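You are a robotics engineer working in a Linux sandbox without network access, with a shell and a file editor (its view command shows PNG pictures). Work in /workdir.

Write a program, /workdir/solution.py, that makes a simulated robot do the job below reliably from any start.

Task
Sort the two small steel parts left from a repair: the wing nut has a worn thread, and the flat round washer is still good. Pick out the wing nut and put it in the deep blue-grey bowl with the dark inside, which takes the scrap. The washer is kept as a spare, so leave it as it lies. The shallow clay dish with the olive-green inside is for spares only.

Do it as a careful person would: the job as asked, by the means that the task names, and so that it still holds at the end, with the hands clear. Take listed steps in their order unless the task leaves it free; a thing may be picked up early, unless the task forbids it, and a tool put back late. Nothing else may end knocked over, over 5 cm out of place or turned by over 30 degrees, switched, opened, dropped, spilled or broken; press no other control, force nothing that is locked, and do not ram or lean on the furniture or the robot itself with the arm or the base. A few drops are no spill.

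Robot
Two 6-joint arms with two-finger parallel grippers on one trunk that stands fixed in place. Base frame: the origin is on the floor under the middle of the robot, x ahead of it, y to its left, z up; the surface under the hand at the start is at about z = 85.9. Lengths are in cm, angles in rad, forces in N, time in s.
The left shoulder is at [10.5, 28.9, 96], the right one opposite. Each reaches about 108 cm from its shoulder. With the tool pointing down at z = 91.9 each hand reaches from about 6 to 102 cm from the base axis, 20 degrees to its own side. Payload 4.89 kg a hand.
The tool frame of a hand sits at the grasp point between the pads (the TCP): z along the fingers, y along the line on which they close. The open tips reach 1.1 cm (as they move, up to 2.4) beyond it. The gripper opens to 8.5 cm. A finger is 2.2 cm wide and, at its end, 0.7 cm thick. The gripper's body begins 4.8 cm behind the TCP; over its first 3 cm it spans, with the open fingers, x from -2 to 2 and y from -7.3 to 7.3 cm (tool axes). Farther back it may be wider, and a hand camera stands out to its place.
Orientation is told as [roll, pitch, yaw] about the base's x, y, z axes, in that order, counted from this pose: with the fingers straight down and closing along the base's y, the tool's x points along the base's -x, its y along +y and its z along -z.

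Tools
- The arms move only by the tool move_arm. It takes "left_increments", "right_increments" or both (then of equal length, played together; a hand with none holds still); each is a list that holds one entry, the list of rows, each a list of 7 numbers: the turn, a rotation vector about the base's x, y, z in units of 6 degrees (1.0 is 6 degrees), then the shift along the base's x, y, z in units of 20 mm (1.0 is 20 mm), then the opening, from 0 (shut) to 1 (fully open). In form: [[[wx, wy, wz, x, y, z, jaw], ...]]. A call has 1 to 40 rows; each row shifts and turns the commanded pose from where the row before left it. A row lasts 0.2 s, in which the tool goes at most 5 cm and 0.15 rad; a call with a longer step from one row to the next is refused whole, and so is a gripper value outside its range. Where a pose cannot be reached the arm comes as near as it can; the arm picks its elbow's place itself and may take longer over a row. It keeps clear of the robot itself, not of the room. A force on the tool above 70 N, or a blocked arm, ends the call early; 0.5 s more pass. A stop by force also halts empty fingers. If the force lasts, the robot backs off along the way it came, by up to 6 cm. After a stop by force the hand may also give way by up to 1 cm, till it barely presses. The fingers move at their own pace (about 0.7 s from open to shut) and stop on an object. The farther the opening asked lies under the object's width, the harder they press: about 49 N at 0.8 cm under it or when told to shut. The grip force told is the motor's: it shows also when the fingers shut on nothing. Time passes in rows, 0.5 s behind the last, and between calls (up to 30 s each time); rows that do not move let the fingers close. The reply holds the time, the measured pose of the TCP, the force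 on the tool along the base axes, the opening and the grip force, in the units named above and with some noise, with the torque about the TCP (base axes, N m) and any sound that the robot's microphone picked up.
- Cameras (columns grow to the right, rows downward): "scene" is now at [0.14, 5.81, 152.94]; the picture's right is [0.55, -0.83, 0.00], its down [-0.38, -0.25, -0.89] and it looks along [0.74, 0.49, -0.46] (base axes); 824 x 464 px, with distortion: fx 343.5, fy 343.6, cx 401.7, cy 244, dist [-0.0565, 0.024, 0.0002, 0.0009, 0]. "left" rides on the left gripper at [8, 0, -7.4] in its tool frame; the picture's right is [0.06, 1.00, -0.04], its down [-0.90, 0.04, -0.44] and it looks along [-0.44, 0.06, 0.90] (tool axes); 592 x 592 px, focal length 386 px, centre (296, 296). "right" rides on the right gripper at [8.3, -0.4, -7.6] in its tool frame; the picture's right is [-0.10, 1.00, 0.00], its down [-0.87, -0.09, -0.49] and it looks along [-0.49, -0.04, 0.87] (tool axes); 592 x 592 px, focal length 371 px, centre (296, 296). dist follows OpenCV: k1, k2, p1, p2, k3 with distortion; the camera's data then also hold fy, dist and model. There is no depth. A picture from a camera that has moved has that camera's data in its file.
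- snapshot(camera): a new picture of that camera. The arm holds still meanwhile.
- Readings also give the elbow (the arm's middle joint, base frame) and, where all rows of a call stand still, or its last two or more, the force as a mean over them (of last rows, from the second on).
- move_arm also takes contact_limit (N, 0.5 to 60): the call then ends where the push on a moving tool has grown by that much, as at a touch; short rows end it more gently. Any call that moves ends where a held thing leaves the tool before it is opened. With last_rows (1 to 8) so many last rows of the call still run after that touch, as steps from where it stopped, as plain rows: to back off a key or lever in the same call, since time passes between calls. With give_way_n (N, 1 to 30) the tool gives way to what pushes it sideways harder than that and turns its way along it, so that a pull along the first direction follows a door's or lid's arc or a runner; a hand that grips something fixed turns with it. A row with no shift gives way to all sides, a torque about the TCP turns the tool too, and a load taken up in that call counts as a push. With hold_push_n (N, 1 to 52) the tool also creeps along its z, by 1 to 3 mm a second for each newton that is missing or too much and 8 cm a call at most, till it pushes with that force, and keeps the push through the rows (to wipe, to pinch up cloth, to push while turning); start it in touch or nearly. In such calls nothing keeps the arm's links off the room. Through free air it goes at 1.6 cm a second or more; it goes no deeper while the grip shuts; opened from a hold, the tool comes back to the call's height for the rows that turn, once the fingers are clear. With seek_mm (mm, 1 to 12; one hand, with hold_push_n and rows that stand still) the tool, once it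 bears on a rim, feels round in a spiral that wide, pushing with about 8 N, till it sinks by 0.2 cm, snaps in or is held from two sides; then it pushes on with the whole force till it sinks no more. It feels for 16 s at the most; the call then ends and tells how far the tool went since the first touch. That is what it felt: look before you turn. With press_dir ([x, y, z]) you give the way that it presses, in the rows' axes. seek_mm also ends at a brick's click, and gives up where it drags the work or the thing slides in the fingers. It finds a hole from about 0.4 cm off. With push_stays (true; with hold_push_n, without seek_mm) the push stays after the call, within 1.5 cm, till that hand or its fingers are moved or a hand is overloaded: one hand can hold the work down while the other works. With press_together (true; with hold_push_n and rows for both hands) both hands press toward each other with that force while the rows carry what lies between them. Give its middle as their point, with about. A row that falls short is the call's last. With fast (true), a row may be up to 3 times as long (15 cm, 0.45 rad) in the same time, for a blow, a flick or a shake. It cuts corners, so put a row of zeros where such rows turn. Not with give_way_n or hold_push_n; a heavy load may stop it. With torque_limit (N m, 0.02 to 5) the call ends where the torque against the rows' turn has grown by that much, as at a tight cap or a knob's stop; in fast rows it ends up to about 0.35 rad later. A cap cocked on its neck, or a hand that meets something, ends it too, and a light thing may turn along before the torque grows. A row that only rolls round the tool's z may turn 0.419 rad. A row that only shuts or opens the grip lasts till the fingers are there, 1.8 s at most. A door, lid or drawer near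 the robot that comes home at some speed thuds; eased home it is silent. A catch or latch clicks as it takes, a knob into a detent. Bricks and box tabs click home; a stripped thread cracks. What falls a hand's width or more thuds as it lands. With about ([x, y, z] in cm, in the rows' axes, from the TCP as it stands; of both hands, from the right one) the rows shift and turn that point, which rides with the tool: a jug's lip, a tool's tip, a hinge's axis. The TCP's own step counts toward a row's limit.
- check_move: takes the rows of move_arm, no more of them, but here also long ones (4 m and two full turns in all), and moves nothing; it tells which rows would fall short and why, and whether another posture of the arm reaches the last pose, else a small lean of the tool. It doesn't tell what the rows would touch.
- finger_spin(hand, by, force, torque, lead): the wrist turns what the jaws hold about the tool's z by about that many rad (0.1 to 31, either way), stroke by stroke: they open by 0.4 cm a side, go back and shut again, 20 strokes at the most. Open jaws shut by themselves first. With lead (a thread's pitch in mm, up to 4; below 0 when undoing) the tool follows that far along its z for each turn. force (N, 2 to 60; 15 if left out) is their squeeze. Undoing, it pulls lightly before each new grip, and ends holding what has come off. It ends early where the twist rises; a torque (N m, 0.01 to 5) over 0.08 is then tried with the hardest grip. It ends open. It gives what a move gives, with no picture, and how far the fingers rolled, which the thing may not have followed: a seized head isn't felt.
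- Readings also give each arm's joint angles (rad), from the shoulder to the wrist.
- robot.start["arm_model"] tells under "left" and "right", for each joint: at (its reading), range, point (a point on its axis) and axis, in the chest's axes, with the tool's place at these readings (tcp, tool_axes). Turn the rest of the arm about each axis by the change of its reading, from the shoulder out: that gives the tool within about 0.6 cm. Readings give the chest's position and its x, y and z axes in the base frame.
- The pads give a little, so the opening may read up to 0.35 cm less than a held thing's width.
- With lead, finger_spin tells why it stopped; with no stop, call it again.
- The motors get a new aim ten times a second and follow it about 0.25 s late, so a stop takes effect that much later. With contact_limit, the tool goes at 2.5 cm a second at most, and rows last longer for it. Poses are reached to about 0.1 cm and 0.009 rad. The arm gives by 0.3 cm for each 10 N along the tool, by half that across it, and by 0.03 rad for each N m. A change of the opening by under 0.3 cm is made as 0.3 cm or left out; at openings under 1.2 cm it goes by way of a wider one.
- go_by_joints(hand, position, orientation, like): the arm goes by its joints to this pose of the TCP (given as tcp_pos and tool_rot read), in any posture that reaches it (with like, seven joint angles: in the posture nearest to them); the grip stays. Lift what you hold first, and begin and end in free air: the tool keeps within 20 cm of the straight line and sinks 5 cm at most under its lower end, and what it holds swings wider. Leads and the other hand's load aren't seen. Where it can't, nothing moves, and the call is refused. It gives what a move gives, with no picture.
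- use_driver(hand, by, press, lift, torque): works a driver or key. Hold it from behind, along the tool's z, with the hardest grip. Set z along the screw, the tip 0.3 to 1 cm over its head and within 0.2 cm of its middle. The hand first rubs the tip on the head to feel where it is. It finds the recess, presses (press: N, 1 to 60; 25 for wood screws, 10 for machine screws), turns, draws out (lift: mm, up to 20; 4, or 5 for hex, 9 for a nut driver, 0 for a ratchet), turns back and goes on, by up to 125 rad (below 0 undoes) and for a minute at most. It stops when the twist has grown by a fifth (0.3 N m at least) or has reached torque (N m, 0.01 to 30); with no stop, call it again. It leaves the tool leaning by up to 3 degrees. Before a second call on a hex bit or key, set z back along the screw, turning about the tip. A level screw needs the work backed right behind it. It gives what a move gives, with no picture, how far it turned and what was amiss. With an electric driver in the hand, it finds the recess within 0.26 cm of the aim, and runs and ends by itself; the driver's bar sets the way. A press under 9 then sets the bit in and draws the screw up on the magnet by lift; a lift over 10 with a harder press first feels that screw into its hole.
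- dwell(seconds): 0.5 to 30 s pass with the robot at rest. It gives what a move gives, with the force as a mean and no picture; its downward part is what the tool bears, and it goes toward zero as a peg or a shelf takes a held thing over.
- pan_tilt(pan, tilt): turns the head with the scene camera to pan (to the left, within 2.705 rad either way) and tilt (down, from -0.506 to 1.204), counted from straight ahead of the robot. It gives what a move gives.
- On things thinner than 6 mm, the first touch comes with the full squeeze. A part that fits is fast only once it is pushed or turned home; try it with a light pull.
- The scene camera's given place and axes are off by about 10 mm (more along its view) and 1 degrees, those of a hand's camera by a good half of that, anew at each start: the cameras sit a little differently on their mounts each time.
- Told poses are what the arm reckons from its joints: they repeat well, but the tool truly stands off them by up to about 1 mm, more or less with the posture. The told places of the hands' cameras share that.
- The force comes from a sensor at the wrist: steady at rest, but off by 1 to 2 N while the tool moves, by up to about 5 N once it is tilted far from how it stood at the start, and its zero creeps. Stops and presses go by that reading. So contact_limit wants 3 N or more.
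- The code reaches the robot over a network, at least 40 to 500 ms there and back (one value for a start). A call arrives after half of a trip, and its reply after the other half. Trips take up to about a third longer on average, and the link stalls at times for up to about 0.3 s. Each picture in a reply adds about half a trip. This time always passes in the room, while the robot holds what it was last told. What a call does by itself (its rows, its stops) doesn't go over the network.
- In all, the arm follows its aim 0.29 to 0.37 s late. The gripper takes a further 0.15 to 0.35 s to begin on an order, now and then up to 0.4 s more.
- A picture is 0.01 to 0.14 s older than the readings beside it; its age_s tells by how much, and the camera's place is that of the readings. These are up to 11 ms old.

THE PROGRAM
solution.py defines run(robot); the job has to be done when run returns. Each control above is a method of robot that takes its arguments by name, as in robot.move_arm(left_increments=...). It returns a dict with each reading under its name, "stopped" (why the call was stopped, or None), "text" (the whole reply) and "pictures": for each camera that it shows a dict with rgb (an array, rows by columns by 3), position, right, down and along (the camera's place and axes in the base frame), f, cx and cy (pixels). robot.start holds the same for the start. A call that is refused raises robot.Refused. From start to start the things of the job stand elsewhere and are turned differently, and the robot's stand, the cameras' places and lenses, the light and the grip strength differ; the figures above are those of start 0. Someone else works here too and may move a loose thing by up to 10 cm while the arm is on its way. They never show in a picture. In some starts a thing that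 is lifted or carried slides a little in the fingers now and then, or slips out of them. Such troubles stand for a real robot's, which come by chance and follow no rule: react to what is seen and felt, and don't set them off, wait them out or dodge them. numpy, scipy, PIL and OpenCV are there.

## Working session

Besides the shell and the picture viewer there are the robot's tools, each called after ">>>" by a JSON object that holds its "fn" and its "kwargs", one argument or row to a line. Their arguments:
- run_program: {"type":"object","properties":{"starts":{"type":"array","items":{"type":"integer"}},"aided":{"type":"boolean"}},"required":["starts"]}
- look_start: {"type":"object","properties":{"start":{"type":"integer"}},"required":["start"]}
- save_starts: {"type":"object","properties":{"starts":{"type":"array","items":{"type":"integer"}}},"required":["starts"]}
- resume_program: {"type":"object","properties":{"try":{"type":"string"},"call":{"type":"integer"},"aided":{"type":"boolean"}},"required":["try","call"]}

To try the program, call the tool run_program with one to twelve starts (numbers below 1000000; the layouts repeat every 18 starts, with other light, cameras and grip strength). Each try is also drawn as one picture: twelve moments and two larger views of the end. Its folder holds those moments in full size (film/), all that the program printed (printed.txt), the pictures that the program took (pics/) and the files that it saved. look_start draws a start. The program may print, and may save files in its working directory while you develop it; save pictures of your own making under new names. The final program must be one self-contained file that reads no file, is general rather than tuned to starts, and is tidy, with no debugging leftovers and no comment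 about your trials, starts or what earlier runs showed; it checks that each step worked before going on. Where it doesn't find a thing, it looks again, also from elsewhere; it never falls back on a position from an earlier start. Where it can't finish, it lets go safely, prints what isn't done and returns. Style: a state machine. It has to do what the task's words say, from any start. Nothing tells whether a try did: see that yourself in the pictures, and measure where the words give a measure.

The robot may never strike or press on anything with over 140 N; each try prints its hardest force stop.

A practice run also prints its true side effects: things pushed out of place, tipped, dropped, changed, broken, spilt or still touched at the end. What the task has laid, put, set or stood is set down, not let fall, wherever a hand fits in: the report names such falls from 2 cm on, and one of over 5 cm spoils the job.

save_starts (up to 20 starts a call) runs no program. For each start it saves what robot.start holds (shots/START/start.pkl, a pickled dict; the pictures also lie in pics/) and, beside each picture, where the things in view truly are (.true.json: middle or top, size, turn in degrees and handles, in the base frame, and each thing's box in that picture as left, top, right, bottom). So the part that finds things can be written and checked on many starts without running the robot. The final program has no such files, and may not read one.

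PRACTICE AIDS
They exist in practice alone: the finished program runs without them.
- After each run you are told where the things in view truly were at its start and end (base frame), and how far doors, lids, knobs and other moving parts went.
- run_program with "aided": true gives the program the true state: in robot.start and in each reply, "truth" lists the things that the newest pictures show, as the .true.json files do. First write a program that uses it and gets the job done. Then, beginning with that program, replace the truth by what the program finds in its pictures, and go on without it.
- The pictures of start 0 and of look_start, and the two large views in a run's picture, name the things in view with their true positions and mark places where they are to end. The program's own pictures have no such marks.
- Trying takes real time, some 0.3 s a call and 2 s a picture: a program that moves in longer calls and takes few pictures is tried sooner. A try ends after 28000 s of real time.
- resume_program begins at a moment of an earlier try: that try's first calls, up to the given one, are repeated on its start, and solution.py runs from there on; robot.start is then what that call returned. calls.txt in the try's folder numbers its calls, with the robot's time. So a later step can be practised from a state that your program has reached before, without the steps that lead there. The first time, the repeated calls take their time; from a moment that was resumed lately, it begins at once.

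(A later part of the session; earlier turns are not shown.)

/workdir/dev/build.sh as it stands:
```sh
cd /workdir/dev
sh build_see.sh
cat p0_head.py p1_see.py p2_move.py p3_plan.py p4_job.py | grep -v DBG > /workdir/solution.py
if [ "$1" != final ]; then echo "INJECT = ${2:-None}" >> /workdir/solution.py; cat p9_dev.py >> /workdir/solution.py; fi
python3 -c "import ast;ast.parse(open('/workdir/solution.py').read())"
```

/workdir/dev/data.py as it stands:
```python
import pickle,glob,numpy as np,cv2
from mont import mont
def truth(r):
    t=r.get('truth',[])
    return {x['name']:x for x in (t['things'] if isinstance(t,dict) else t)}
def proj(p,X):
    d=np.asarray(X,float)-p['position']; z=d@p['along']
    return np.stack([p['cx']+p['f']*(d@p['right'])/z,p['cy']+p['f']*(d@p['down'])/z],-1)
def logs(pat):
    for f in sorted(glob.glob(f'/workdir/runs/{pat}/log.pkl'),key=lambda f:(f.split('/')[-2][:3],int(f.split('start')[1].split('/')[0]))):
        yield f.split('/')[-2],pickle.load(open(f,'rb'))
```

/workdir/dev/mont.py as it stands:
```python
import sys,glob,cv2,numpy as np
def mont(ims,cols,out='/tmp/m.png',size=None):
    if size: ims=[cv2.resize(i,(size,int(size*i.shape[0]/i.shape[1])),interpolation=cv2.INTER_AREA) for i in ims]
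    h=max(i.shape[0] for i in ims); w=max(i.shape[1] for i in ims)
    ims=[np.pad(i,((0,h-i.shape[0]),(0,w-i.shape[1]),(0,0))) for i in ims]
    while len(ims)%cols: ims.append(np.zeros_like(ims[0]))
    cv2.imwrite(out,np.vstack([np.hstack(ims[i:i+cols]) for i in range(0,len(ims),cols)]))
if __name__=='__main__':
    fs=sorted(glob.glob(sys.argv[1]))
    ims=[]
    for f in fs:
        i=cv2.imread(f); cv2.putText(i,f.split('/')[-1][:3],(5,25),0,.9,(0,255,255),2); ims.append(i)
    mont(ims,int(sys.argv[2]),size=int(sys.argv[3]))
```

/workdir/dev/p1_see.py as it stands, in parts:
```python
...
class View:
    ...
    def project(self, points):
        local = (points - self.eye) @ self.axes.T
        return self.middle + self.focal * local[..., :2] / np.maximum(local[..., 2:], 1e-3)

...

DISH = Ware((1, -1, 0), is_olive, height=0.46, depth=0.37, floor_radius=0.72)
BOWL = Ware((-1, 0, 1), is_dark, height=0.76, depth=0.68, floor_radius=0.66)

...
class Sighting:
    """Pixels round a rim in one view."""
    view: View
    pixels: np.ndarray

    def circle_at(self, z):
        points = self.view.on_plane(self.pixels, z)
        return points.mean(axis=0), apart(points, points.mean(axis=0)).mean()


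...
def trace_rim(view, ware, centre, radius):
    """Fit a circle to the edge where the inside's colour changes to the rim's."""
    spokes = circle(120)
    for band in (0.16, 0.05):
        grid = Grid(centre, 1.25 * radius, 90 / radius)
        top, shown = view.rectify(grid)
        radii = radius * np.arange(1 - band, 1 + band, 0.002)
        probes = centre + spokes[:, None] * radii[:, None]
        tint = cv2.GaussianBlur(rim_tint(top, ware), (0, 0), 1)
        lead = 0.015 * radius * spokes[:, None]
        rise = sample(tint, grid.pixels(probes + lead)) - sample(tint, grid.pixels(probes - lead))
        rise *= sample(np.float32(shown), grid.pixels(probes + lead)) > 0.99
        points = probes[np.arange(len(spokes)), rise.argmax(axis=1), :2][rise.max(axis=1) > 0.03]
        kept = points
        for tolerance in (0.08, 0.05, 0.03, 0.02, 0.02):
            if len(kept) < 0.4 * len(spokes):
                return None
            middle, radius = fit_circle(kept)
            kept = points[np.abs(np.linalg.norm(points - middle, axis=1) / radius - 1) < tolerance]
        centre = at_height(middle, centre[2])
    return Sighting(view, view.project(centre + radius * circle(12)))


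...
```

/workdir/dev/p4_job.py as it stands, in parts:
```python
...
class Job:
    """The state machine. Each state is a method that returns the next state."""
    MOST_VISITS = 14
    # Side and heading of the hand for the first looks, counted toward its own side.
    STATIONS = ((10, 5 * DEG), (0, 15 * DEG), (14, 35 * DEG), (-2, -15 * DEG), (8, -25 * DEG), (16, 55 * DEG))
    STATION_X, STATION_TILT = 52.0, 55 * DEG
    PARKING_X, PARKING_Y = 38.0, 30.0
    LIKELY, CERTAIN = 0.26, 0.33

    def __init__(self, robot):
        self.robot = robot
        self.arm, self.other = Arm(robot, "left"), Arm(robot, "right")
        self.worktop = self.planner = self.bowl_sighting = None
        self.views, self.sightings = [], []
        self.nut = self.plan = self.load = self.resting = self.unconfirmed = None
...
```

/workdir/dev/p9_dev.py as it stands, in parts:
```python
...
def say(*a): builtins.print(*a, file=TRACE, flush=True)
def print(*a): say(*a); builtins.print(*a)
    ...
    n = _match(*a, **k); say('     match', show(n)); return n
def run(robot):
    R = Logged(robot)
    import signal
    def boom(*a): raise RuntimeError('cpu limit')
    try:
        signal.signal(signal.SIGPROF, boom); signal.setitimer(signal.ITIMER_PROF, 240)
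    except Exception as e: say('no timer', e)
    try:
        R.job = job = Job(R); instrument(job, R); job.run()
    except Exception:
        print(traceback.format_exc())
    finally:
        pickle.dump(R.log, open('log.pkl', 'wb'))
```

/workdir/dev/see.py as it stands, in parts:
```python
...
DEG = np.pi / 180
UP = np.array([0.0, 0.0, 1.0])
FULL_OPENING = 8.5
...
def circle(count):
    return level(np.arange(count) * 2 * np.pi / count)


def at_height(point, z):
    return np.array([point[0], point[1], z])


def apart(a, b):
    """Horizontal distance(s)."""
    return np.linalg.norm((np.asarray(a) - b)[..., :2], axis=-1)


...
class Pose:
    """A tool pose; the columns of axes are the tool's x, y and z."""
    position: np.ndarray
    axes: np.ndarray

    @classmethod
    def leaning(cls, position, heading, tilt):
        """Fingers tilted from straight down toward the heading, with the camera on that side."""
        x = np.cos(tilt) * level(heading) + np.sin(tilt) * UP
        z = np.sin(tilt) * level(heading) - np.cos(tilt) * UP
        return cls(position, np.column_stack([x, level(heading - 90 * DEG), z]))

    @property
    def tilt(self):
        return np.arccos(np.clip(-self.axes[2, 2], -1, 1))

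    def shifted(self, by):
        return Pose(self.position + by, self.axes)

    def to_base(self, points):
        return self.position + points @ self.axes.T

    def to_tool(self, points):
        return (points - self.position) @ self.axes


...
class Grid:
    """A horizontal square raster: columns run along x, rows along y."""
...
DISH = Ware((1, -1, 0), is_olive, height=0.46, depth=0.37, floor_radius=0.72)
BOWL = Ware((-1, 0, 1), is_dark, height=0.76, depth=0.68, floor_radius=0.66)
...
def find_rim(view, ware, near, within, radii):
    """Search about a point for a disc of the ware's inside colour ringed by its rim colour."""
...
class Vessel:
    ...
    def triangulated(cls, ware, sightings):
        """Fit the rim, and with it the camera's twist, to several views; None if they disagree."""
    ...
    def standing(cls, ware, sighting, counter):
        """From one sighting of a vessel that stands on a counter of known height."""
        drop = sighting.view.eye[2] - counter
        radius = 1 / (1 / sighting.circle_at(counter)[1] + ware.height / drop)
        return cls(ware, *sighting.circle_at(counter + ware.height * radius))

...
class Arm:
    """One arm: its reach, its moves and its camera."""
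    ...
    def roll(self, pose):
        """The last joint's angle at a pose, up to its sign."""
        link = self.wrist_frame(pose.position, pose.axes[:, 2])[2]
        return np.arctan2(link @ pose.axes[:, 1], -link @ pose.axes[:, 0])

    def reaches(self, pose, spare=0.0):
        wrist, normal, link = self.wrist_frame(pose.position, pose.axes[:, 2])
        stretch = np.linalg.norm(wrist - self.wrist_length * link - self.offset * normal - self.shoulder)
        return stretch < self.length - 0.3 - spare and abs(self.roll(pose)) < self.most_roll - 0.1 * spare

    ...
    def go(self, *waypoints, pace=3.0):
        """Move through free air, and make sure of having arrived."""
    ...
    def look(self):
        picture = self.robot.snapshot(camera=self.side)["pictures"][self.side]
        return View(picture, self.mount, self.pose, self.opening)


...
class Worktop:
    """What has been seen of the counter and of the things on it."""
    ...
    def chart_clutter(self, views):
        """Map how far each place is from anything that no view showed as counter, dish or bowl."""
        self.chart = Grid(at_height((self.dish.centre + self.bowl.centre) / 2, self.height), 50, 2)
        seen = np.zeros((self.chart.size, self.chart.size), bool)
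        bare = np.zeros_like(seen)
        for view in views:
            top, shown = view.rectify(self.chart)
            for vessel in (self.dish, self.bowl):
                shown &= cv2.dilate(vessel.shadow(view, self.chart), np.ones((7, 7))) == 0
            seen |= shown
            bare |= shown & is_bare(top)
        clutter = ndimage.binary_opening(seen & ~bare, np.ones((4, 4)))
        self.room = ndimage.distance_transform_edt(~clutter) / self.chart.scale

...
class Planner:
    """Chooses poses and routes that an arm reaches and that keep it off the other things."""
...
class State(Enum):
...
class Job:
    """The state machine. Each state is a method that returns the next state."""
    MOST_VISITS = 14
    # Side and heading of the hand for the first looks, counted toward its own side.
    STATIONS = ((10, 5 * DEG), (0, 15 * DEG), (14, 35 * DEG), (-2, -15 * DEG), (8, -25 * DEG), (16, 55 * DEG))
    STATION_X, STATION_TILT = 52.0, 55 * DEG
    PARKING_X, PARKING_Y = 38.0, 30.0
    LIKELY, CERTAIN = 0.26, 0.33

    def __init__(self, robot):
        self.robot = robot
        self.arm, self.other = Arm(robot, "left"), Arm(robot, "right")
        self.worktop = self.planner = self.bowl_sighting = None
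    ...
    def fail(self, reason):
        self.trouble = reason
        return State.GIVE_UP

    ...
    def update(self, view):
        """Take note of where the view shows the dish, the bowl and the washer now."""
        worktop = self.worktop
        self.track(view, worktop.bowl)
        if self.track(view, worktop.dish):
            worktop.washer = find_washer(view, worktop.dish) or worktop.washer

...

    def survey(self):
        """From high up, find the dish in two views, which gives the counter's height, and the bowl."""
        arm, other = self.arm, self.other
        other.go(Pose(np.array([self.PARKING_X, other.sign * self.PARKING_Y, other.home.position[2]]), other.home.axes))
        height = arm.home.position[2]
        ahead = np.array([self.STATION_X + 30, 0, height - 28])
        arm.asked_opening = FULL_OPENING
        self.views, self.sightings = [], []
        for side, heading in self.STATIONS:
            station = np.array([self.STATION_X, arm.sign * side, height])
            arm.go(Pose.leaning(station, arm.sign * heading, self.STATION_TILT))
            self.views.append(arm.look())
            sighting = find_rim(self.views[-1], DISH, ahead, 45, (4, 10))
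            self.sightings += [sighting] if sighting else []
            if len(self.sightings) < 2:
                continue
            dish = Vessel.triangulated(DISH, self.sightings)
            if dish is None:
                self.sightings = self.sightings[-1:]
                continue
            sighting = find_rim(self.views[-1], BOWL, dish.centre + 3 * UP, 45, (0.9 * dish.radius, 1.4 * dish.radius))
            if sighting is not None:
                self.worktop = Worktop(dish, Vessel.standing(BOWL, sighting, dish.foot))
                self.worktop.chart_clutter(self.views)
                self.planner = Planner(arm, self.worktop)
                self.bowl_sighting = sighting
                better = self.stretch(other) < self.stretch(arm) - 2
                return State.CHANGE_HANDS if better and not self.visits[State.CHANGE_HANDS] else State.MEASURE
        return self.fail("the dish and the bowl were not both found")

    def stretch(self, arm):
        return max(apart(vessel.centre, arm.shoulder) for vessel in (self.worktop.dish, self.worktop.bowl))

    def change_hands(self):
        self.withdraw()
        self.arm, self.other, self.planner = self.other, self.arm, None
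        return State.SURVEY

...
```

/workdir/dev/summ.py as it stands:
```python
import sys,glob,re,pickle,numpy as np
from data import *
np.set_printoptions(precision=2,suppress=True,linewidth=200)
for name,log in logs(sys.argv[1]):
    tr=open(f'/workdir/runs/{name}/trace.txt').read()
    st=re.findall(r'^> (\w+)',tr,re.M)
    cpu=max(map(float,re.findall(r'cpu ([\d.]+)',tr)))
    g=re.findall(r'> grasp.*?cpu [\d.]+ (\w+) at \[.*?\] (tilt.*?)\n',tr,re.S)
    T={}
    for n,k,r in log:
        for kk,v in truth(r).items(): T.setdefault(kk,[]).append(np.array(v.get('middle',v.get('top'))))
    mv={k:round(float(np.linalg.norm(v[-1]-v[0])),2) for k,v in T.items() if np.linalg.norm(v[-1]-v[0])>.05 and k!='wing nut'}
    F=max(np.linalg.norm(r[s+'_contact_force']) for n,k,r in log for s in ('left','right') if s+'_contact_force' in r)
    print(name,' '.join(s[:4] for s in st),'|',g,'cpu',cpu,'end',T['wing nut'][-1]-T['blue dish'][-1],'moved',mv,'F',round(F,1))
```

```bash
cd /workdir/dev && sed -i "s/for kk,v in truth(r).items(): T.setdefault(kk,\[\]).append(np.array(v.get('middle',v.get('top'))))/for kk,v in truth(r).items():\n            if v.get('middle') is not None: T.setdefault(kk,[]).append(np.array(v['middle']))/" summ.py && python3 -c "
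from data import *
n,l=next(logs('008_start1'))
print(truth(l[-3][2]) or truth(l[-2][2]))
"; python3 summ.py '008_*'; ls ../runs/008_start1/pics; python3 mont.py '/workdir/runs/008_start1/pics/0*[1-9]*_*.png' 4 400
```

```text
{'wing nut': {'name': 'wing nut', 'centre': [81.3, 23.3, 99.4], 'size': [4.1, 1.3, 2.2], 'yaw': 18.0, 'tilt': 0, 'foot_top_z': [98.3, 100.5]}, 'blue dish': {'name': 'blue dish', 'centre': [79.5, 22.6, 100.8], 'size': [17.1, 17.1, 6.2], 'yaw': 166.0, 'tilt': 0, 'foot_top_z': [97.7, 103.8]}, 'washer': {'name': 'washer', 'centre': [99.4, -3.2, 98.5], 'size': [2.4, 2.4, 0.3], 'yaw': -8.0, 'tilt': 0, 'foot_top_z': [98.3, 98.6]}, 'painted plate': {'name': 'painted plate', 'centre': [100.8, 14.3, 105.6], 'size': [15.1, 15.1, 1.1], 'yaw': -70.0, 'tilt': 72, 'foot_top_z': [98.2, 112.9]}, 'plate stand': {'name': 'plate stand', 'centre': [100.0, 14.0, 103.8], 'size': [7.4, 8.0, 12.3], 'yaw': -70.0, 'tilt': 0, 'foot_top_z': [97.7, 110.0]}, 'small cutting board': {'name': 'small cutting board', 'centre': [96.7, 41.6, 108.5], 'size': [24.6, 3.4, 21.7], 'yaw': -8.0, 'tilt': 0, 'foot_top_z': [97.7, 119.4]}, 'wide drawer cabinet top drawer': {'name': 'wide drawer cabinet top drawer', 'centre': [71.8, 23.5, 80.9], 'handles': [[41.9, 22.8, 83.5]], 'moves': 'slides', 'axis': [-1.0, -0.02, 0.0], 'now': 0.0, 'shut_open': [0.0, 55.4]}, 'bag of nuts': {'name': 'bag of nuts', 'centre': [64.4, 48.1, 108.3], 'size': [19.3, 10.9, 21.2], 'yaw': -41.0, 'tilt': 0, 'foot_top_z': [97.7, 118.9]}, 'medium cutting board': {'name': 'medium cutting board', 'centre': [95.5, 50.0, 113.3], 'size': [35.1, 3.4, 31.2], 'yaw': -2.0, 'tilt': 0, 'foot_top_z': [97.7, 128.9]}, 'clay dish': {'name': 'clay dish', 'centre': [96.3, -5.6, 99.3], 'size': [14.9, 14.9, 3.3], 'yaw': -8.0, 'tilt': 0, 'foot_top_z':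 [97.7, 101.0]}, 'fork': {'name': 'fork', 'centre': [113.4, 2.2, 105.9], 'size': [18.5, 2.3, 0.3], 'yaw': 1.0, 'tilt': 56, 'foot_top_z': [98.1, 113.6]}, 'spoon': {'name': 'spoon', 'centre': [113.4, 5.0, 106.1], 'size': [19.1, 3.8, 0.7], 'yaw': 1.0, 'tilt': 55, 'foot_top_z': [98.1, 114.2]}, 'rice cooker cord': {'name': 'rice cooker cord', 'centre': [114.2, 11.3, 102.8], 'corners': [[115.5, 30.8, 105.6], [112.7, -24.6, 99.8], [112.7, -24.6, 99.8], [115.5, 30.8, 106.4]], 'top_z': 124.6}, 'large cutting board': {'name': 'large cutting board', 'centre': [95.3, 57.4, 115.8], 'size': [37.8, 3.3, 36.2], 'yaw': 1.0, 'tilt': 0, 'foot_top_z': [97.7, 133.9]}}
000_left.json
000_left.png
000_right.json
000_right.png
000_scene.json
000_scene.png
004_left.json
004_left.png
006_left.json
006_left.png
011_right.json
011_right.png
013_right.json
013_right.png
016_right.json
016_right.png
018_right.json
018_right.png
020_right.json
020_right.png
024_right.json
024_right.png
031_right.json
031_right.png
039_right.json
039_right.pngTraceback (most recent call last):
  File "/workdir/dev/summ.py", line 15, in <module>
    print(name,' '.join(s[:4] for s in st),'|',g,'cpu',cpu,'end',T['wing nut'][-1]-T['blue dish'][-1],'moved',mv,'F',round(F,1))
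                                                                 ~^^^^^^^^^^^^
KeyError: 'wing nut'
```

View /tmp/m.png

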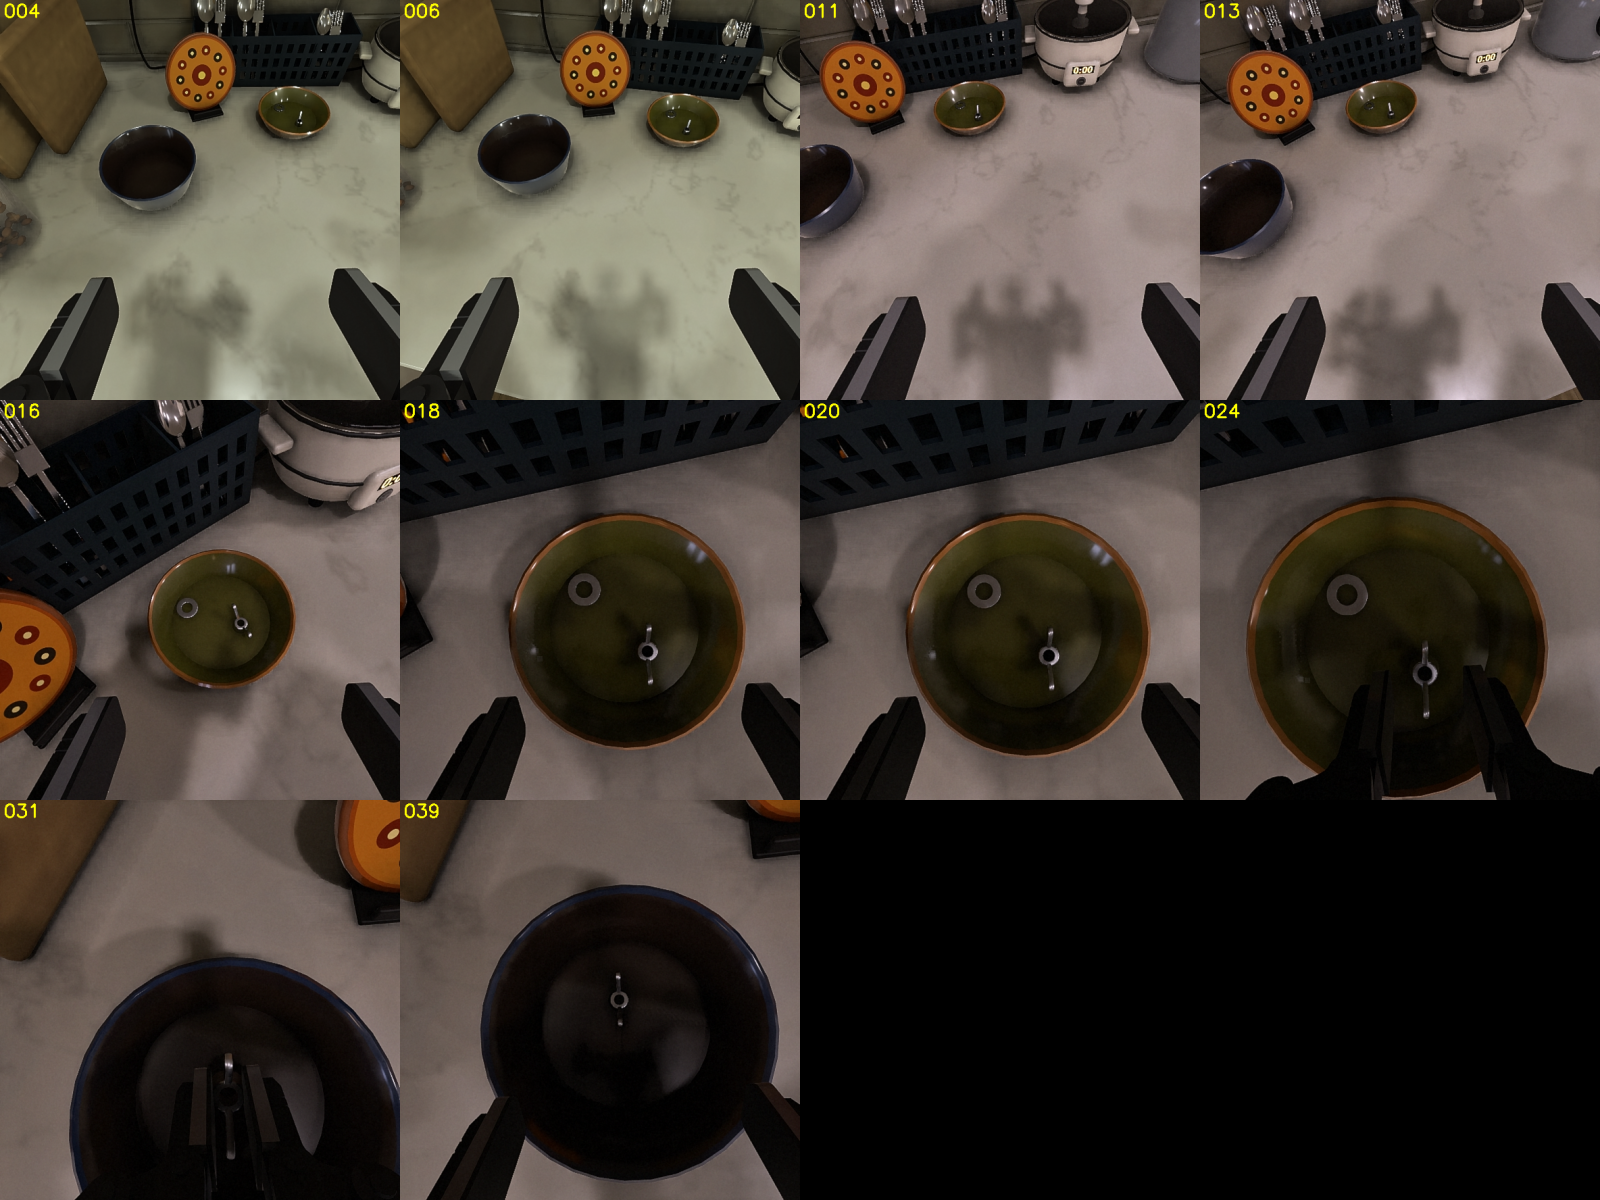

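```bash
cd /workdir/dev && sed -i "s/v.get('middle')/v.get('centre')/; s/v\['middle'\]/v['centre']/" summ.py && python3 summ.py '008_*' && python3 - <<'EOF'
s=open('p4_job.py').read()
old=s[s.index('    def survey(self):'):s.index('    def stretch(self, arm):')]
new='''    def survey(self):
        """From high up, find the dish in two views, which gives the counter's height, and the bowl."""
        arm, other = self.arm, self.other
        parking = np.array([self.PARKING_X, other.sign * self.PARKING_Y, other.home.position[2]])
        other.go(Pose(parking, other.home.axes))
        height = arm.home.position[2]
        ahead = np.array([self.STATION_X + 30, arm.sign * 10, height - 28]) if self.worktop is None else self.worktop.middle
        arm.asked_opening = FULL_OPENING
        self.views, self.sightings = [], []
        for side, swing in self.STATIONS:
            station = np.array([self.STATION_X, arm.sign * side, height])
            x, y, _ = ahead - station
            arm.go(Pose.leaning(station, np.arctan2(y, x) + arm.sign * swing, self.STATION_TILT))
            self.views.append(arm.look())
            sighting = find_rim(self.views[-1], DISH, ahead, 45, (4, 10))
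            self.sightings += [sighting] if sighting else []
            if len(self.sightings) < 2:
                continue
            dish = Vessel.triangulated(DISH, self.sightings)
            if dish is None:
                self.sightings = self.sightings[-1:]
            elif self.find_bowl(dish):
                self.worktop = Worktop(dish, Vessel.standing(BOWL, self.bowl_sighting, dish.foot))
                self.worktop.chart_clutter(self.views)
                self.planner = Planner(arm, self.worktop)
                better = self.stretch(other) < self.stretch(arm) - 2
                return State.CHANGE_HANDS if better and not self.visits[State.CHANGE_HANDS] else State.MEASURE
        return self.fail("the dish and the bowl were not both found")

    def find_bowl(self, dish):
        for view in reversed(self.views):
            self.bowl_sighting = find_rim(view, BOWL, dish.centre + 3 * UP, 45, (0.9 * dish.radius, 1.4 * dish.radius))
            if self.bowl_sighting is not None:
                return True
        return False

'''
s=s.replace(old,new)
s=s.replace('''    # Side and heading of the hand for the first looks, counted toward its own side.
    STATIONS = ((10, 5 * DEG), (0, 15 * DEG), (14, 35 * DEG), (-2, -15 * DEG), (8, -25 * DEG), (16, 55 * DEG))''','''    # Places of the hand for the first looks, and how far it swings from the work, both toward its own side.
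    STATIONS = ((10, 0), (0, 0), (14, 35 * DEG), (-2, -30 * DEG), (8, -25 * DEG), (16, 60 * DEG))''')
open('p4_job.py','w').write(s)
s=open('p3_plan.py').read()
s=s.replace('''    @property
    def nut_span(self):''','''    @property
    def middle(self):
        return at_height((self.dish.centre + self.bowl.centre) / 2, self.height)

    @property
    def nut_span(self):''').replace("Grid(at_height((self.dish.centre + self.bowl.centre) / 2, self.height), 50, 2)","Grid(self.middle, 50, 2)")
open('p3_plan.py','w').write(s)
EOF
cat > t_arm.py <<'EOF'
import pickle,numpy as np,time
from see import *
from data import *
np.set_printoptions(precision=1,suppress=True,linewidth=160)
for name,log in logs('00[34]_*'):
    class R: pass
    R.start=log[0]
    T={}
    for r in log: T.update(truth(r))
    mid=(np.array(T['clay dish']['centre'])+T['blue dish']['centre'])/2
    print(name,mid,end=' ')
    for side in ('left','right'):
        a=Arm(R,side)
        print(side,round(max(apart(np.array(T[k]['centre']),a.shoulder) for k in ('clay dish','blue dish'))),end=' ')
        for ahead in ([np.array([82,10,0.])] if side=='left' else [])+[mid]:
          for s,sw in Job.STATIONS:
            st=np.array([52,a.sign*s,a.home.position[2]]); x,y,_=ahead-st
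            g=Pose.leaning(st,np.arctan2(y,x)+a.sign*sw,55*DEG)
            print(round(a.roll(g),1),'' if a.reaches(g) else 'X',end=' ',sep='')
          print('|',end=' ')
    print()
EOF
sh build.sh dev; python3 t_arm.py
```

```text
008_start1 surv chan surv meas insp appr gras carr set_ veri insp fini | [('right', 'tilt 23 head -5 w=1.37')] cpu 3.5 end [ 1.8  0.7 -1.4] moved {'fork': 17.6, 'spoon': 8.7} F 4.2
008_start4 surv chan surv meas insp appr insp appr gras carr set_ veri insp fini | [('right', 'tilt 43 head -5 w=1.35')] cpu 3.6 end [-0.4  0.  -1.3] moved {'blue dish': 0.1} F 6.0
008_start5 surv meas insp appr gras carr set_ veri insp fini | [('left', 'tilt 39 head 5 w=1.19')] cpu 3.7 end [ 0.  -0.2 -1.1] moved {'fork': 7.41} F 2.1
008_start8 surv meas insp appr insp appr gras carr set_ veri insp fini | [('left', 'tilt 39 head 25 w=1.15')] cpu 3.7 end [ 0.1  0.1 -1.2] moved {} F 2.0
008_start11 surv chan surv meas insp appr gras carr set_ veri insp fini | [('right', 'tilt 27 head -20 w=1.41')] cpu 3.6 end [ 0.1  0.1 -1.4] moved {'fork': 18.16, 'spoon': 18.36} F 2.2
008_start16 surv meas insp appr gras carr set_ veri insp fini | [('left', 'tilt 31 head -5 w=1.33')] cpu 3.6 end [ 0.1  0.  -1.4] moved {'fork': 8.55} F 3.3
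003_start1 [ 87.9   8.5 100. ] left 102 2.8 2.3 2.3 2.8 3.1X 1.7 | 2.8 2.4 2.3 2.9 -3.1X 1.7 | right 98 3.0X -2.9 -2.8 3.0X 2.7 -2.4 | 
003_start2 [85.2  8.6 88.2] left 96 2.8 2.3 2.3 2.8 3.1X 1.7 | 2.8 2.3 2.3 2.8 -3.1X 1.8 | right 95 3.0X -2.9 -2.9 3.0 2.6 -2.4 | 
003_start3 [83.8 16.9 97.6] left 94 2.8 2.3 2.3 2.8 3.1X 1.7 | 2.6 2.0 1.9 2.6 2.9 1.3 | right 100 2.8 -3.1X -3.0X 2.8 2.4 -2.6 | 
003_start4 [ 81.9   6.1 100.7] left 99 2.8 2.3 2.3 2.8 3.1X 1.7 | 2.9 2.4 2.5 2.9 -3.1X 1.9 | right 93 3.0X -2.9 -2.8 3.0X 2.7 -2.4 | 
003_start5 [77.5 31.7 87.2] left 82 2.8 2.3 2.3 2.8 3.1X 1.7 | 1.8 1.3 1.1 2.1 2.4 0.7 | right 108 2.4 2.8 3.0 2.3 1.8 -2.9 | 
003_start6 [74.2 28.  88.7] left 78 2.8 2.3 2.3 2.8 3.1X 1.7 | 1.9 1.3 1.1 2.1 2.4 0.7 | right 101 2.4 2.8 3.0 2.2 1.8 -3.0 | 
003_start7 [88.  -1.5 96.4] left 102 2.8 2.3 2.3 2.8 3.1X 1.7 | 3.1X 2.7 2.6 3.1X -2.9 2.2 | right 94 -3.0X -2.6 -2.6 -3.0X 2.9 -2.0 | 
003_start8 [74.7 28.6 90.3] left 80 2.8 2.3 2.3 2.8 3.1X 1.7 | 1.9 1.3 1.1 2.1 2.4 0.7 | right 104 2.4 2.8 3.0 2.2 1.8 -2.9 | 
003_start9 [ 89.2  13.8 100.3] left 99 2.8 2.3 2.3 2.8 3.1X 1.7 | 2.7 2.2 2.1 2.8 3.0X 1.5 | right 102 3.0 -3.0 -2.9 2.9 2.6 -2.5 | 
003_start10 [88.3  9.9 97.6] left 97 2.8 2.3 2.3 2.8 3.1X 1.7 | 2.8 2.3 2.3 2.8 3.1X 1.7 | right 101 3.0X -2.9 -2.8 3.0 2.7 -2.4 | 
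003_start11 [ 88.5   3.7 100.6] left 103 2.8 2.3 2.3 2.8 3.1X 1.7 | 3.0 2.5 2.5 3.0 -3.0 1.9 | right 97 -3.1X -2.8 -2.7 3.1X 2.8 -2.2 | 
003_start12 [89.4 14.2 98.3] left 99 2.8 2.3 2.3 2.8 3.1X 1.7 | 2.7 2.2 2.1 2.8 3.0X 1.5 | right 103 2.9 -3.0X -2.9 2.9 2.6 -2.5 | 
004_start13 [81.5 28.2 90.4] left 87 2.8 2.3 2.3 2.8 3.1X 1.7 | 2.1 1.5 1.3 2.3 2.6 0.9 | right 109 2.6 2.9 3.1X 2.4 2.0 -2.8 | 
004_start14 [86.5 13.2 96.3] left 96 2.8 2.3 2.3 2.8 3.1X 1.7 | 2.7 2.2 2.1 2.7 3.0X 1.5 | right 103 2.9 -3.0X -2.9 2.9 2.5 -2.5 | 
004_start15 [75.5 23.9 89.7] left 82 2.8 2.3 2.3 2.8 3.1X 1.7 | 2.1 1.5 1.4 2.2 2.6 0.9 | right 98 2.5 2.9 3.0X 2.4 2.0 -2.9 | 
004_start16 [ 88.9  16.9 101.8] left 99 2.8 2.3 2.3 2.8 3.1X 1.7 | 2.6 2.1 2.0 2.7 3.0 1.3 | right 104 2.9 -3.1X -2.9 2.8 2.5 -2.5 | 
004_start17 [83.4 10.4 97.2] left 94 2.8 2.3 2.3 2.8 3.1X 1.7 | 2.8 2.3 2.3 2.8 3.1X 1.7 | right 94 2.9 -3.0 -2.9 2.9 2.6 -2.5 | 
004_start19 [ 87.9   8.6 100. ] left 102 2.8 2.3 2.3 2.8 3.1X 1.7 | 2.8 2.4 2.3 2.9 -3.1X 1.7 | right 98 3.0X -2.9 -2.8 3.0X 2.7 -2.4 | 
004_start22 [ 82.    6.1 100.7] left 99 2.8 2.3 2.3 2.8 3.1X 1.7 | 2.9 2.4 2.5 2.9 -3.1X 1.9 | right 93 3.0X -2.9 -2.8 3.0X 2.7 -2.4 | 
004_start23 [77.6 31.7 87.2] left 82 2.8 2.3 2.3 2.8 3.1X 1.7 | 1.8 1.3 1.1 2.1 2.4 0.7 | right 108 2.4 2.8 3.0 2.3 1.8 -2.9 | 
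```

```bash
cd /workdir/dev && python3 - <<'EOF'
s=open('p4_job.py').read()
old=s[s.index('        height = arm.home.position[2]\n'):s.index('            self.views.append(arm.look())\n            sighting = find_rim(self.views[-1], DISH, ahead')]
new='''        height = arm.home.position[2]
        ahead = np.array([self.STATION_X + 30, 0, height - 28])
        stations = [Pose.leaning(np.array([self.STATION_X, y, height]), heading, self.STATION_TILT)
                    for y, heading in self.STATIONS]
        arm.asked_opening = FULL_OPENING
        self.views, self.sightings = [], []
        for station in filter(arm.reaches, stations):
            arm.go(station)
'''
s=s.replace(old,new)
s=s.replace('''    # Places of the hand for the first looks, and how far it swings from the work, both toward its own side.
    STATIONS = ((10, 0), (0, 0), (14, 35 * DEG), (-2, -30 * DEG), (8, -25 * DEG), (16, 60 * DEG))''','''    # The hand's y and heading for the first looks over the counter.
    STATIONS = ((0, 8 * DEG), (10, 5 * DEG), (12, 35 * DEG), (4, 20 * DEG), (12, 60 * DEG),
                (0, -30 * DEG), (-10, -40 * DEG))''')
s=s.replace("PARKING_X, PARKING_Y = 38.0, 30.0","PARKING_X, PARKING_Y = 38.0, 36.0")
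old=s[s.index('    def find_bowl(self'):s.index('    def stretch(self, arm):')]
new='''    def find_bowl(self, dish):
        """Tells whether one of the views shows most of the bowl's rim."""
        for view in reversed(self.views):
            sighting = find_rim(view, BOWL, dish.centre + 3 * UP, 45, (0.9 * dish.radius, 1.4 * dish.radius))
            if sighting is not None and sighting.share > 0.65:
                self.bowl_sighting = sighting
                return True
        return False

'''
s=s.replace(old,new)
open('p4_job.py','w').write(s)
s=open('p1_see.py').read()
s=s.replace('''    """Pixels round a rim in one view."""
    view: View
    pixels: np.ndarray
''','''    """Pixels round a rim in one view, and the share of the rim that was traced."""
    view: View
    pixels: np.ndarray
    share: float
''').replace("view.project(centre + radius * circle(12)))","view.project(centre + radius * circle(12)), len(kept) / len(spokes))")
s=s.replace("floor_radius=0.72","floor_radius=0.75").replace("floor_radius=0.66","floor_radius=0.73")
open('p1_see.py','w').write(s)
s=open('p9_dev.py').read()
s=s.replace("def run(robot):","""_rim = find_rim
def find_rim(view, ware, *a, **k):
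    r = _rim(view, ware, *a, **k); say('     rim', 'dish' if ware is DISH else 'bowl', r and round(r.share, 2)); return r
def run(robot):""")
open('p9_dev.py','w').write(s)
EOF
sed -i "s/and k!='wing nut'/and k not in ('wing nut','fork','spoon','strawberry','knife','table knife')/" summ.py
sh build.sh dev
```

```text
(no output)
```

>>> {"fn": "run_program", "kwargs": {
  "starts": [110,111,114,115,117,118,120,121,122,123,125,113],
  "aided": true
}}

```text
start 110: the program ran to its end; ended at 64 s after 26 calls; force stops 0; side effects: none; picture: runs/009_start110/film.png
truly, at the start (base frame, cm): wing nut middle [90.5, -3.6, 87.7], turned 8.0 degrees; blue dish middle [78.7, 19.4, 88.8], turned 34.0 degrees; washer middle [93.6, 0.5, 86.9], turned 8.0 degrees; bag of nuts middle [66.2, 46.1, 91.8]; rice cooker cook button middle [89.0, -23.8, 89.5], slid to -0.0 (shut 0.0, open 0.1)
truly, at the end (base frame, cm): wing nut middle [78.6, 19.4, 87.7], turned 26.0 degrees; blue dish middle [78.7, 19.4, 88.8], turned 34.0 degrees; strawberry middle [65.4, -58.2, 88.0], turned -162.0 degrees
truly, parts that move: rice cooker cook button slides from 0 (shut) to 1 (open) mm: -0 at the start, -0 to -0 on the way, -0 at the end; wide drawer cabinet top drawer slides from 0 (shut) to 492 (open) mm: -0 at the start, -0 to -0 on the way, -0 at the end
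The wing nut is in the bowl.

start 111: the program ran to its end; ended at 81 s after 32 calls; force stops 0; side effects: none; picture: runs/009_start111/film.png
truly, at the start (base frame, cm): wing nut middle [90.7, 2.7, 97.0], turned 8.0 degrees; blue dish middle [75.5, 29.6, 98.2], turned -73.0 degrees; washer middle [94.2, 7.4, 96.1], turned 8.0 degrees; bag of nuts middle [59.7, 52.9, 105.8], turned -38.0 degrees
truly, at the end (base frame, cm): wing nut middle [75.4, 29.6, 97.0], turned 25.0 degrees; blue dish middle [75.5, 29.5, 98.2], turned -73.0 degrees; washer middle [94.2, 7.4, 96.1], turned 8.0 degrees
truly, parts that move: rice cooker cook button slides from 0 (shut) to 2 (open) mm: -0 at the start, -0 to -0 on the way, -0 at the end; wide drawer cabinet top drawer slides from 0 (shut) to 539 (open) mm: 0 at the start, 0 to 0 on the way, 0 at the end
The wing nut is in the bowl.

start 114: the program ran to its end; ended at 342 s after 112 calls; force stops 0; side effects: wing nut was let fall 4 cm into its place; picture: runs/009_start114/film.png
truly, at the start (base frame, cm): wing nut middle [79.1, 16.4, 88.1], turned 20.0 degrees; blue dish middle [68.5, 37.8, 89.3], turned 4.0 degrees; bag of nuts middle [56.4, 65.4, 93.2]; medium cutting board middle [81.3, 66.8, 100.2], turned -2.0 degrees; small cutting board middle [82.5, 59.2, 96.2], turned -8.0 degrees
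truly, at the end (base frame, cm): wing nut middle [81.6, 21.1, 87.9], turned -41.0 degrees; blue dish middle [68.5, 37.8, 89.3], turned 4.0 degrees; washer middle [81.5, 21.3, 87.3], turned 20.0 degrees; rice cooker cook button middle [82.8, -4.0, 89.9], slid to -0.0 (shut 0.0, open 0.1)
truly, parts that move: rice cooker cook button slides from 0 (shut) to 1 (open) mm: -0 at the start, -0 to -0 on the way, -0 at the end; wide drawer cabinet top drawer slides from 0 (shut) to 498 (open) mm: 0 at the start, 0 to 0 on the way, 0 at the end; open-bay cabinet drawer slides from 0 (shut) to 498 (open) mm: 0 at the start, 0 to 0 on the way, 0 at the end; blender speed dial turns from 0 (shut) to 120 (open) degrees: 0 at the start, 0 to 0 on the way, 0 at the end
CARRY: stopped in row 5 (left hand): the held thing left the tool; the commanded pose is now the measured one
SEARCH: the right hand stayed 3.5 cm short of its goal
SEARCH: the right hand stayed 4.9 cm short of its goal
SEARCH: the right hand stayed 4.9 cm short of its goal
SEARCH: the right hand stayed 4.9 cm short of its goal
Not done: the wing nut is not known to be in the bowl, because the step SEARCH did not succeed. the right hand stayed 4.9 cm short of its goal

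start 115: the program ran to its end; ended at 83 s after 31 calls; force stops 0; side effects: none; picture: runs/009_start115/film.png
truly, at the start (base frame, cm): wing nut middle [90.2, -14.8, 95.7], turned -6.0 degrees; blue dish middle [83.9, 10.4, 97.1], turned 1.0 degrees; washer middle [94.9, -11.0, 94.9], turned -6.0 degrees
truly, at the end (base frame, cm): wing nut middle [84.1, 10.3, 95.7], turned 10.0 degrees; blue dish middle [83.9, 10.4, 97.1], turned 1.0 degrees; washer middle [94.9, -11.0, 94.9], turned -6.0 degrees; olive oil bottle middle [34.7, 64.1, 108.0], turned -96.0 degrees; cooking spoon middle [45.9, 73.3, 112.5], turned -162.0 degrees; salt bottle middle [49.9, 64.7, 103.9], turned -116.0 degrees; bag of nuts middle [67.5, 41.8, 104.1], turned -48.0 degrees
truly, parts that move: rice cooker cook button slides from 0 (shut) to 2 (open) mm: -0 at the start, -0 to -0 on the way, -0 at the end; wide drawer cabinet top drawer slides from 0 (shut) to 537 (open) mm: 0 at the start, 0 to 0 on the way, 0 at the end
The wing nut is in the bowl.

start 117: the program ran to its end; ended at 65 s after 26 calls; force stops 0; side effects: none; picture: runs/009_start117/film.png
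truly, at the start (base frame, cm): wing nut middle [96.4, 1.1, 99.7], turned 19.0 degrees; blue dish middle [81.0, 24.3, 101.0], turned 157.0 degrees; washer middle [99.1, 6.7, 98.8], turned 19.0 degrees
truly, at the end (base frame, cm): wing nut middle [80.8, 24.4, 99.7], turned 19.0 degrees; blue dish middle [81.0, 24.3, 101.0], turned 157.0 degrees
truly, parts that move: rice cooker cook button slides from 0 (shut) to 2 (open) mm: -0 at the start, -0 to -0 on the way, -0 at the end; wide drawer cabinet top drawer slides from 0 (shut) to 557 (open) mm: 0 at the start, 0 to 0 on the way, 0 at the end
The wing nut is in the bowl.

start 118: the program ran to its end; ended at 71 s after 26 calls; force stops 0; side effects: none; picture: runs/009_start118/film.png
truly, at the start (base frame, cm): wing nut middle [91.4, -4.1, 97.0], turned 19.0 degrees; blue dish middle [84.2, 21.9, 98.3], turned 172.0 degrees; washer middle [94.0, 1.4, 96.1], turned 19.0 degrees; bag of nuts middle [62.1, 49.6, 105.7], turned -40.0 degrees
truly, at the end (base frame, cm): wing nut middle [84.0, 21.9, 97.0], turned 30.0 degrees; blue dish middle [84.2, 21.9, 98.3], turned 172.0 degrees
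truly, parts that move: rice cooker cook button slides from 0 (shut) to 2 (open) mm: -0 at the start, -0 to -0 on the way, -0 at the end; wide drawer cabinet top drawer slides from 0 (shut) to 540 (open) mm: 0 at the start, 0 to 0 on the way, 0 at the end
The wing nut is in the bowl.

start 120: the program ran to its end; ended at 70 s after 26 calls; force stops 0; side effects: none; picture: runs/009_start120/film.png
truly, at the start (base frame, cm): wing nut middle [96.5, 2.8, 97.7], turned -1.0 degrees; blue dish middle [80.8, 24.1, 98.9], turned -49.0 degrees; washer middle [100.6, 6.7, 96.9], turned -1.0 degrees; bag of nuts middle [59.5, 52.9, 106.6], turned -35.0 degrees; salt bottle middle [36.6, 71.7, 107.3], turned -103.0 degrees; olive oil bottle middle [21.5, 67.6, 111.6], turned -83.0 degrees
truly, at the end (base frame, cm): wing nut middle [80.8, 24.0, 97.7], turned 10.0 degrees; blue dish middle [80.8, 24.1, 98.9], turned -49.0 degrees
truly, parts that move: rice cooker cook button slides from 0 (shut) to 2 (open) mm: -0 at the start, -0 to -0 on the way, -0 at the end; wide drawer cabinet top drawer slides from 0 (shut) to 552 (open) mm: 0 at the start, 0 to 0 on the way, 0 at the end
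The wing nut is in the bowl.

start 121: the program ran to its end; ended at 67 s after 26 calls; force stops 0; side effects: none; picture: runs/009_start121/film.png
truly, at the start (base frame, cm): wing nut middle [86.8, 12.5, 89.9], turned 9.0 degrees; blue dish middle [75.1, 42.3, 91.0], turned -79.0 degrees; washer middle [89.7, 16.6, 89.1], turned 9.0 degrees
truly, at the end (base frame, cm): wing nut middle [74.9, 42.1, 89.9], turned 29.0 degrees; blue dish middle [75.1, 42.3, 91.0], turned -79.0 degrees; strawberry middle [59.6, -42.9, 90.2], turned -163.0 degrees; strawberry middle [58.0, -47.1, 90.2], turned 67.0 degrees; strawberry middle [62.0, -47.7, 90.3], turned 115.0 degrees; strawberry middle [64.3, -43.2, 90.3], turned -27.0 degrees; berry dish middle [62.5, -45.3, 89.6], turned -3.0 degrees; strawberry middle [66.1, -47.4, 90.0], turned 80.0 degrees; slice of bread middle [46.7, -70.9, 90.6]
truly, parts that move: rice cooker cook button slides from 0 (shut) to 1 (open) mm: -0 at the start, -0 to -0 on the way, -0 at the end; wide drawer cabinet top drawer slides from 0 (shut) to 505 (open) mm: 0 at the start, 0 to 0 on the way, 0 at the end
The wing nut is in the bowl.

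start 122: the program ran to its end; ended at 65 s after 26 calls; force stops 0; side effects: none; picture: runs/009_start122/film.png
truly, at the start (base frame, cm): wing nut middle [89.6, -2.7, 95.7], turned -14.0 degrees; blue dish middle [81.4, 28.0, 97.0], turned -9.0 degrees; washer middle [94.7, 0.3, 94.8], turned -14.0 degrees; bag of nuts middle [61.5, 48.3, 103.7], turned -41.0 degrees; salt bottle middle [41.2, 68.8, 103.6], turned -109.0 degrees
truly, at the end (base frame, cm): wing nut middle [81.6, 27.9, 95.7], turned 12.0 degrees; blue dish middle [81.4, 28.0, 97.0], turned -9.0 degrees
truly, parts that move: rice cooker cook button slides from 0 (shut) to 2 (open) mm: -0 at the start, -0 to -0 on the way, -0 at the end; wide drawer cabinet top drawer slides from 0 (shut) to 538 (open) mm: 0 at the start, 0 to 0 on the way, 0 at the end
The wing nut is in the bowl.

start 123: the program ran to its end; ended at 67 s after 26 calls; force stops 0; side effects: none; picture: runs/009_start123/film.png
truly, at the start (base frame, cm): wing nut middle [81.8, 12.8, 89.2], turned 2.0 degrees; blue dish middle [67.9, 33.6, 90.3], turned -109.0 degrees; washer middle [85.4, 16.6, 88.4], turned 2.0 degrees; bag of nuts middle [53.8, 61.6, 96.8], turned -42.0 degrees; small cutting board middle [82.8, 54.6, 98.1], turned -9.0 degrees; medium cutting board middle [81.9, 62.3, 100.2], turned -3.0 degrees; large cutting board middle [82.0, 69.0, 101.9], turned 0.0 degrees; painted plate middle [85.5, 28.9, 95.0], turned -59.0 degrees; rice cooker cook button middle [81.3, -9.2, 91.0], slid to -0.0 (shut 0.0, open 0.1); plate stand middle [84.8, 28.5, 93.4], turned -59.0 degrees; rice cooker plug middle [100.6, 42.5, 115.1], turned -90.0 degrees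; wide drawer cabinet top drawer middle [59.7, 38.9, 72.5], slid to 0.0 (shut 0.0, open 50.3)
truly, at the end (base frame, cm): wing nut middle [67.8, 33.5, 89.2], turned 66.0 degrees; blue dish middle [67.9, 33.6, 90.3], turned -109.0 degrees; washer middle [85.4, 16.6, 88.4], turned 2.0 degrees; strawberry middle [57.8, -44.8, 89.5], turned -160.0 degrees; strawberry middle [56.2, -49.3, 89.5], turned 70.0 degrees; strawberry middle [60.4, -49.7, 89.6], turned 118.0 degrees; strawberry middle [62.6, -45.0, 89.6], turned -24.0 degrees; berry dish middle [60.8, -47.3, 88.9], turned 0.0 degrees; strawberry middle [64.7, -49.3, 89.3], turned 82.0 degrees; rice cooker cook button middle [81.3, -9.2, 91.0], slid to -0.0 (shut 0.0, open 0.1); rice cooker lid middle [89.6, -10.7, 99.4], turned -100.0 degrees; blender speed dial middle [77.1, -32.9, 95.9], turned to 0.0 degrees (shut 0.0, open 120.0); clay dish middle [83.1, 14.3, 89.1], turned 2.0 degrees
truly, parts that move: rice cooker cook button slides from 0 (shut) to 1 (open) mm: -0 at the start, -0 to -0 on the way, -0 at the end; wide drawer cabinet top drawer slides from 0 (shut) to 503 (open) mm: 0 at the start, 0 to 0 on the way, 0 at the end; blender speed dial turns from 0 (shut) to 120 (open) degrees: 0 at the start, 0 to 0 on the way, 0 at the end
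The wing nut is in the bowl.

start 125: the program ran to its end; ended at 62 s after 26 calls; force stops 0; side effects: none; picture: runs/009_start125/film.png
truly, at the start (base frame, cm): wing nut middle [88.4, -0.9, 96.8], turned 0.0 degrees; blue dish middle [76.9, 20.2, 97.9], turned -19.0 degrees; washer middle [92.4, 3.2, 95.8], turned 0.0 degrees; bag of nuts middle [57.7, 51.5, 104.9], turned -38.0 degrees
truly, at the end (base frame, cm): wing nut middle [76.9, 20.4, 96.8], turned 50.0 degrees; blue dish middle [76.9, 20.2, 97.9], turned -19.0 degrees
truly, parts that move: rice cooker cook button slides from 0 (shut) to 2 (open) mm: -0 at the start, -0 to -0 on the way, -0 at the end; wide drawer cabinet top drawer slides from 0 (shut) to 547 (open) mm: 0 at the start, 0 to 0 on the way, 0 at the end
The wing nut is in the bowl.

start 113: the program ran to its end; ended at 66 s after 28 calls; force stops 0; side effects: none; picture: runs/009_start113/film.png
truly, at the start (base frame, cm): blue dish middle [70.0, 44.6, 87.8], turned 86.0 degrees; bag of nuts middle [55.4, 66.5, 91.6]; slice of bread middle [54.5, -64.7, 87.4]; strawberry middle [62.6, -40.9, 87.0], turned 73.0 degrees; strawberry middle [63.9, -36.5, 87.0], turned -157.0 degrees; strawberry middle [66.8, -41.0, 87.1], turned 121.0 degrees; painted plate middle [83.0, 36.7, 91.9], turned -113.0 degrees; small cutting board middle [81.8, 60.9, 94.6], turned -6.0 degrees; berry dish middle [67.0, -38.7, 86.4], turned 3.0 degrees; medium cutting board middle [80.4, 68.3, 97.7], turned 0.0 degrees; strawberry middle [68.6, -36.3, 87.1], turned -21.0 degrees; plate stand middle [82.4, 37.0, 90.4], turned -113.0 degrees; slice of bread middle [55.1, -75.9, 87.4]; strawberry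 middle [70.9, -40.3, 86.8], turned 86.0 degrees
truly, at the end (base frame, cm): wing nut middle [70.0, 44.5, 86.7], turned 20.0 degrees; blue dish middle [70.0, 44.6, 87.8], turned 86.0 degrees; rice cooker cook button middle [84.3, -0.7, 88.4], slid to -0.0 (shut 0.0, open 0.1); strawberry middle [62.6, -40.9, 87.0], turned 73.0 degrees; strawberry middle [63.9, -36.5, 87.0], turned -157.0 degrees; blender speed dial middle [81.8, -23.8, 93.2], turned to 0.0 degrees (shut 0.0, open 120.0); strawberry middle [66.8, -41.0, 87.1], turned 121.0 degrees; rice cooker lid middle [92.4, -1.6, 96.6], turned -97.0 degrees
truly, parts that move: blender speed dial turns from 0 (shut) to 120 (open) degrees: 0 at the start, 0 to 0 on the way, 0 at the end; rice cooker cook button slides from 0 (shut) to 1 (open) mm: -0 at the start, -0 to -0 on the way, -0 at the end; wide drawer cabinet top drawer slides from 0 (shut) to 486 (open) mm: 0 at the start, 0 to 0 on the way, 0 at the end
The wing nut is in the bowl.
```

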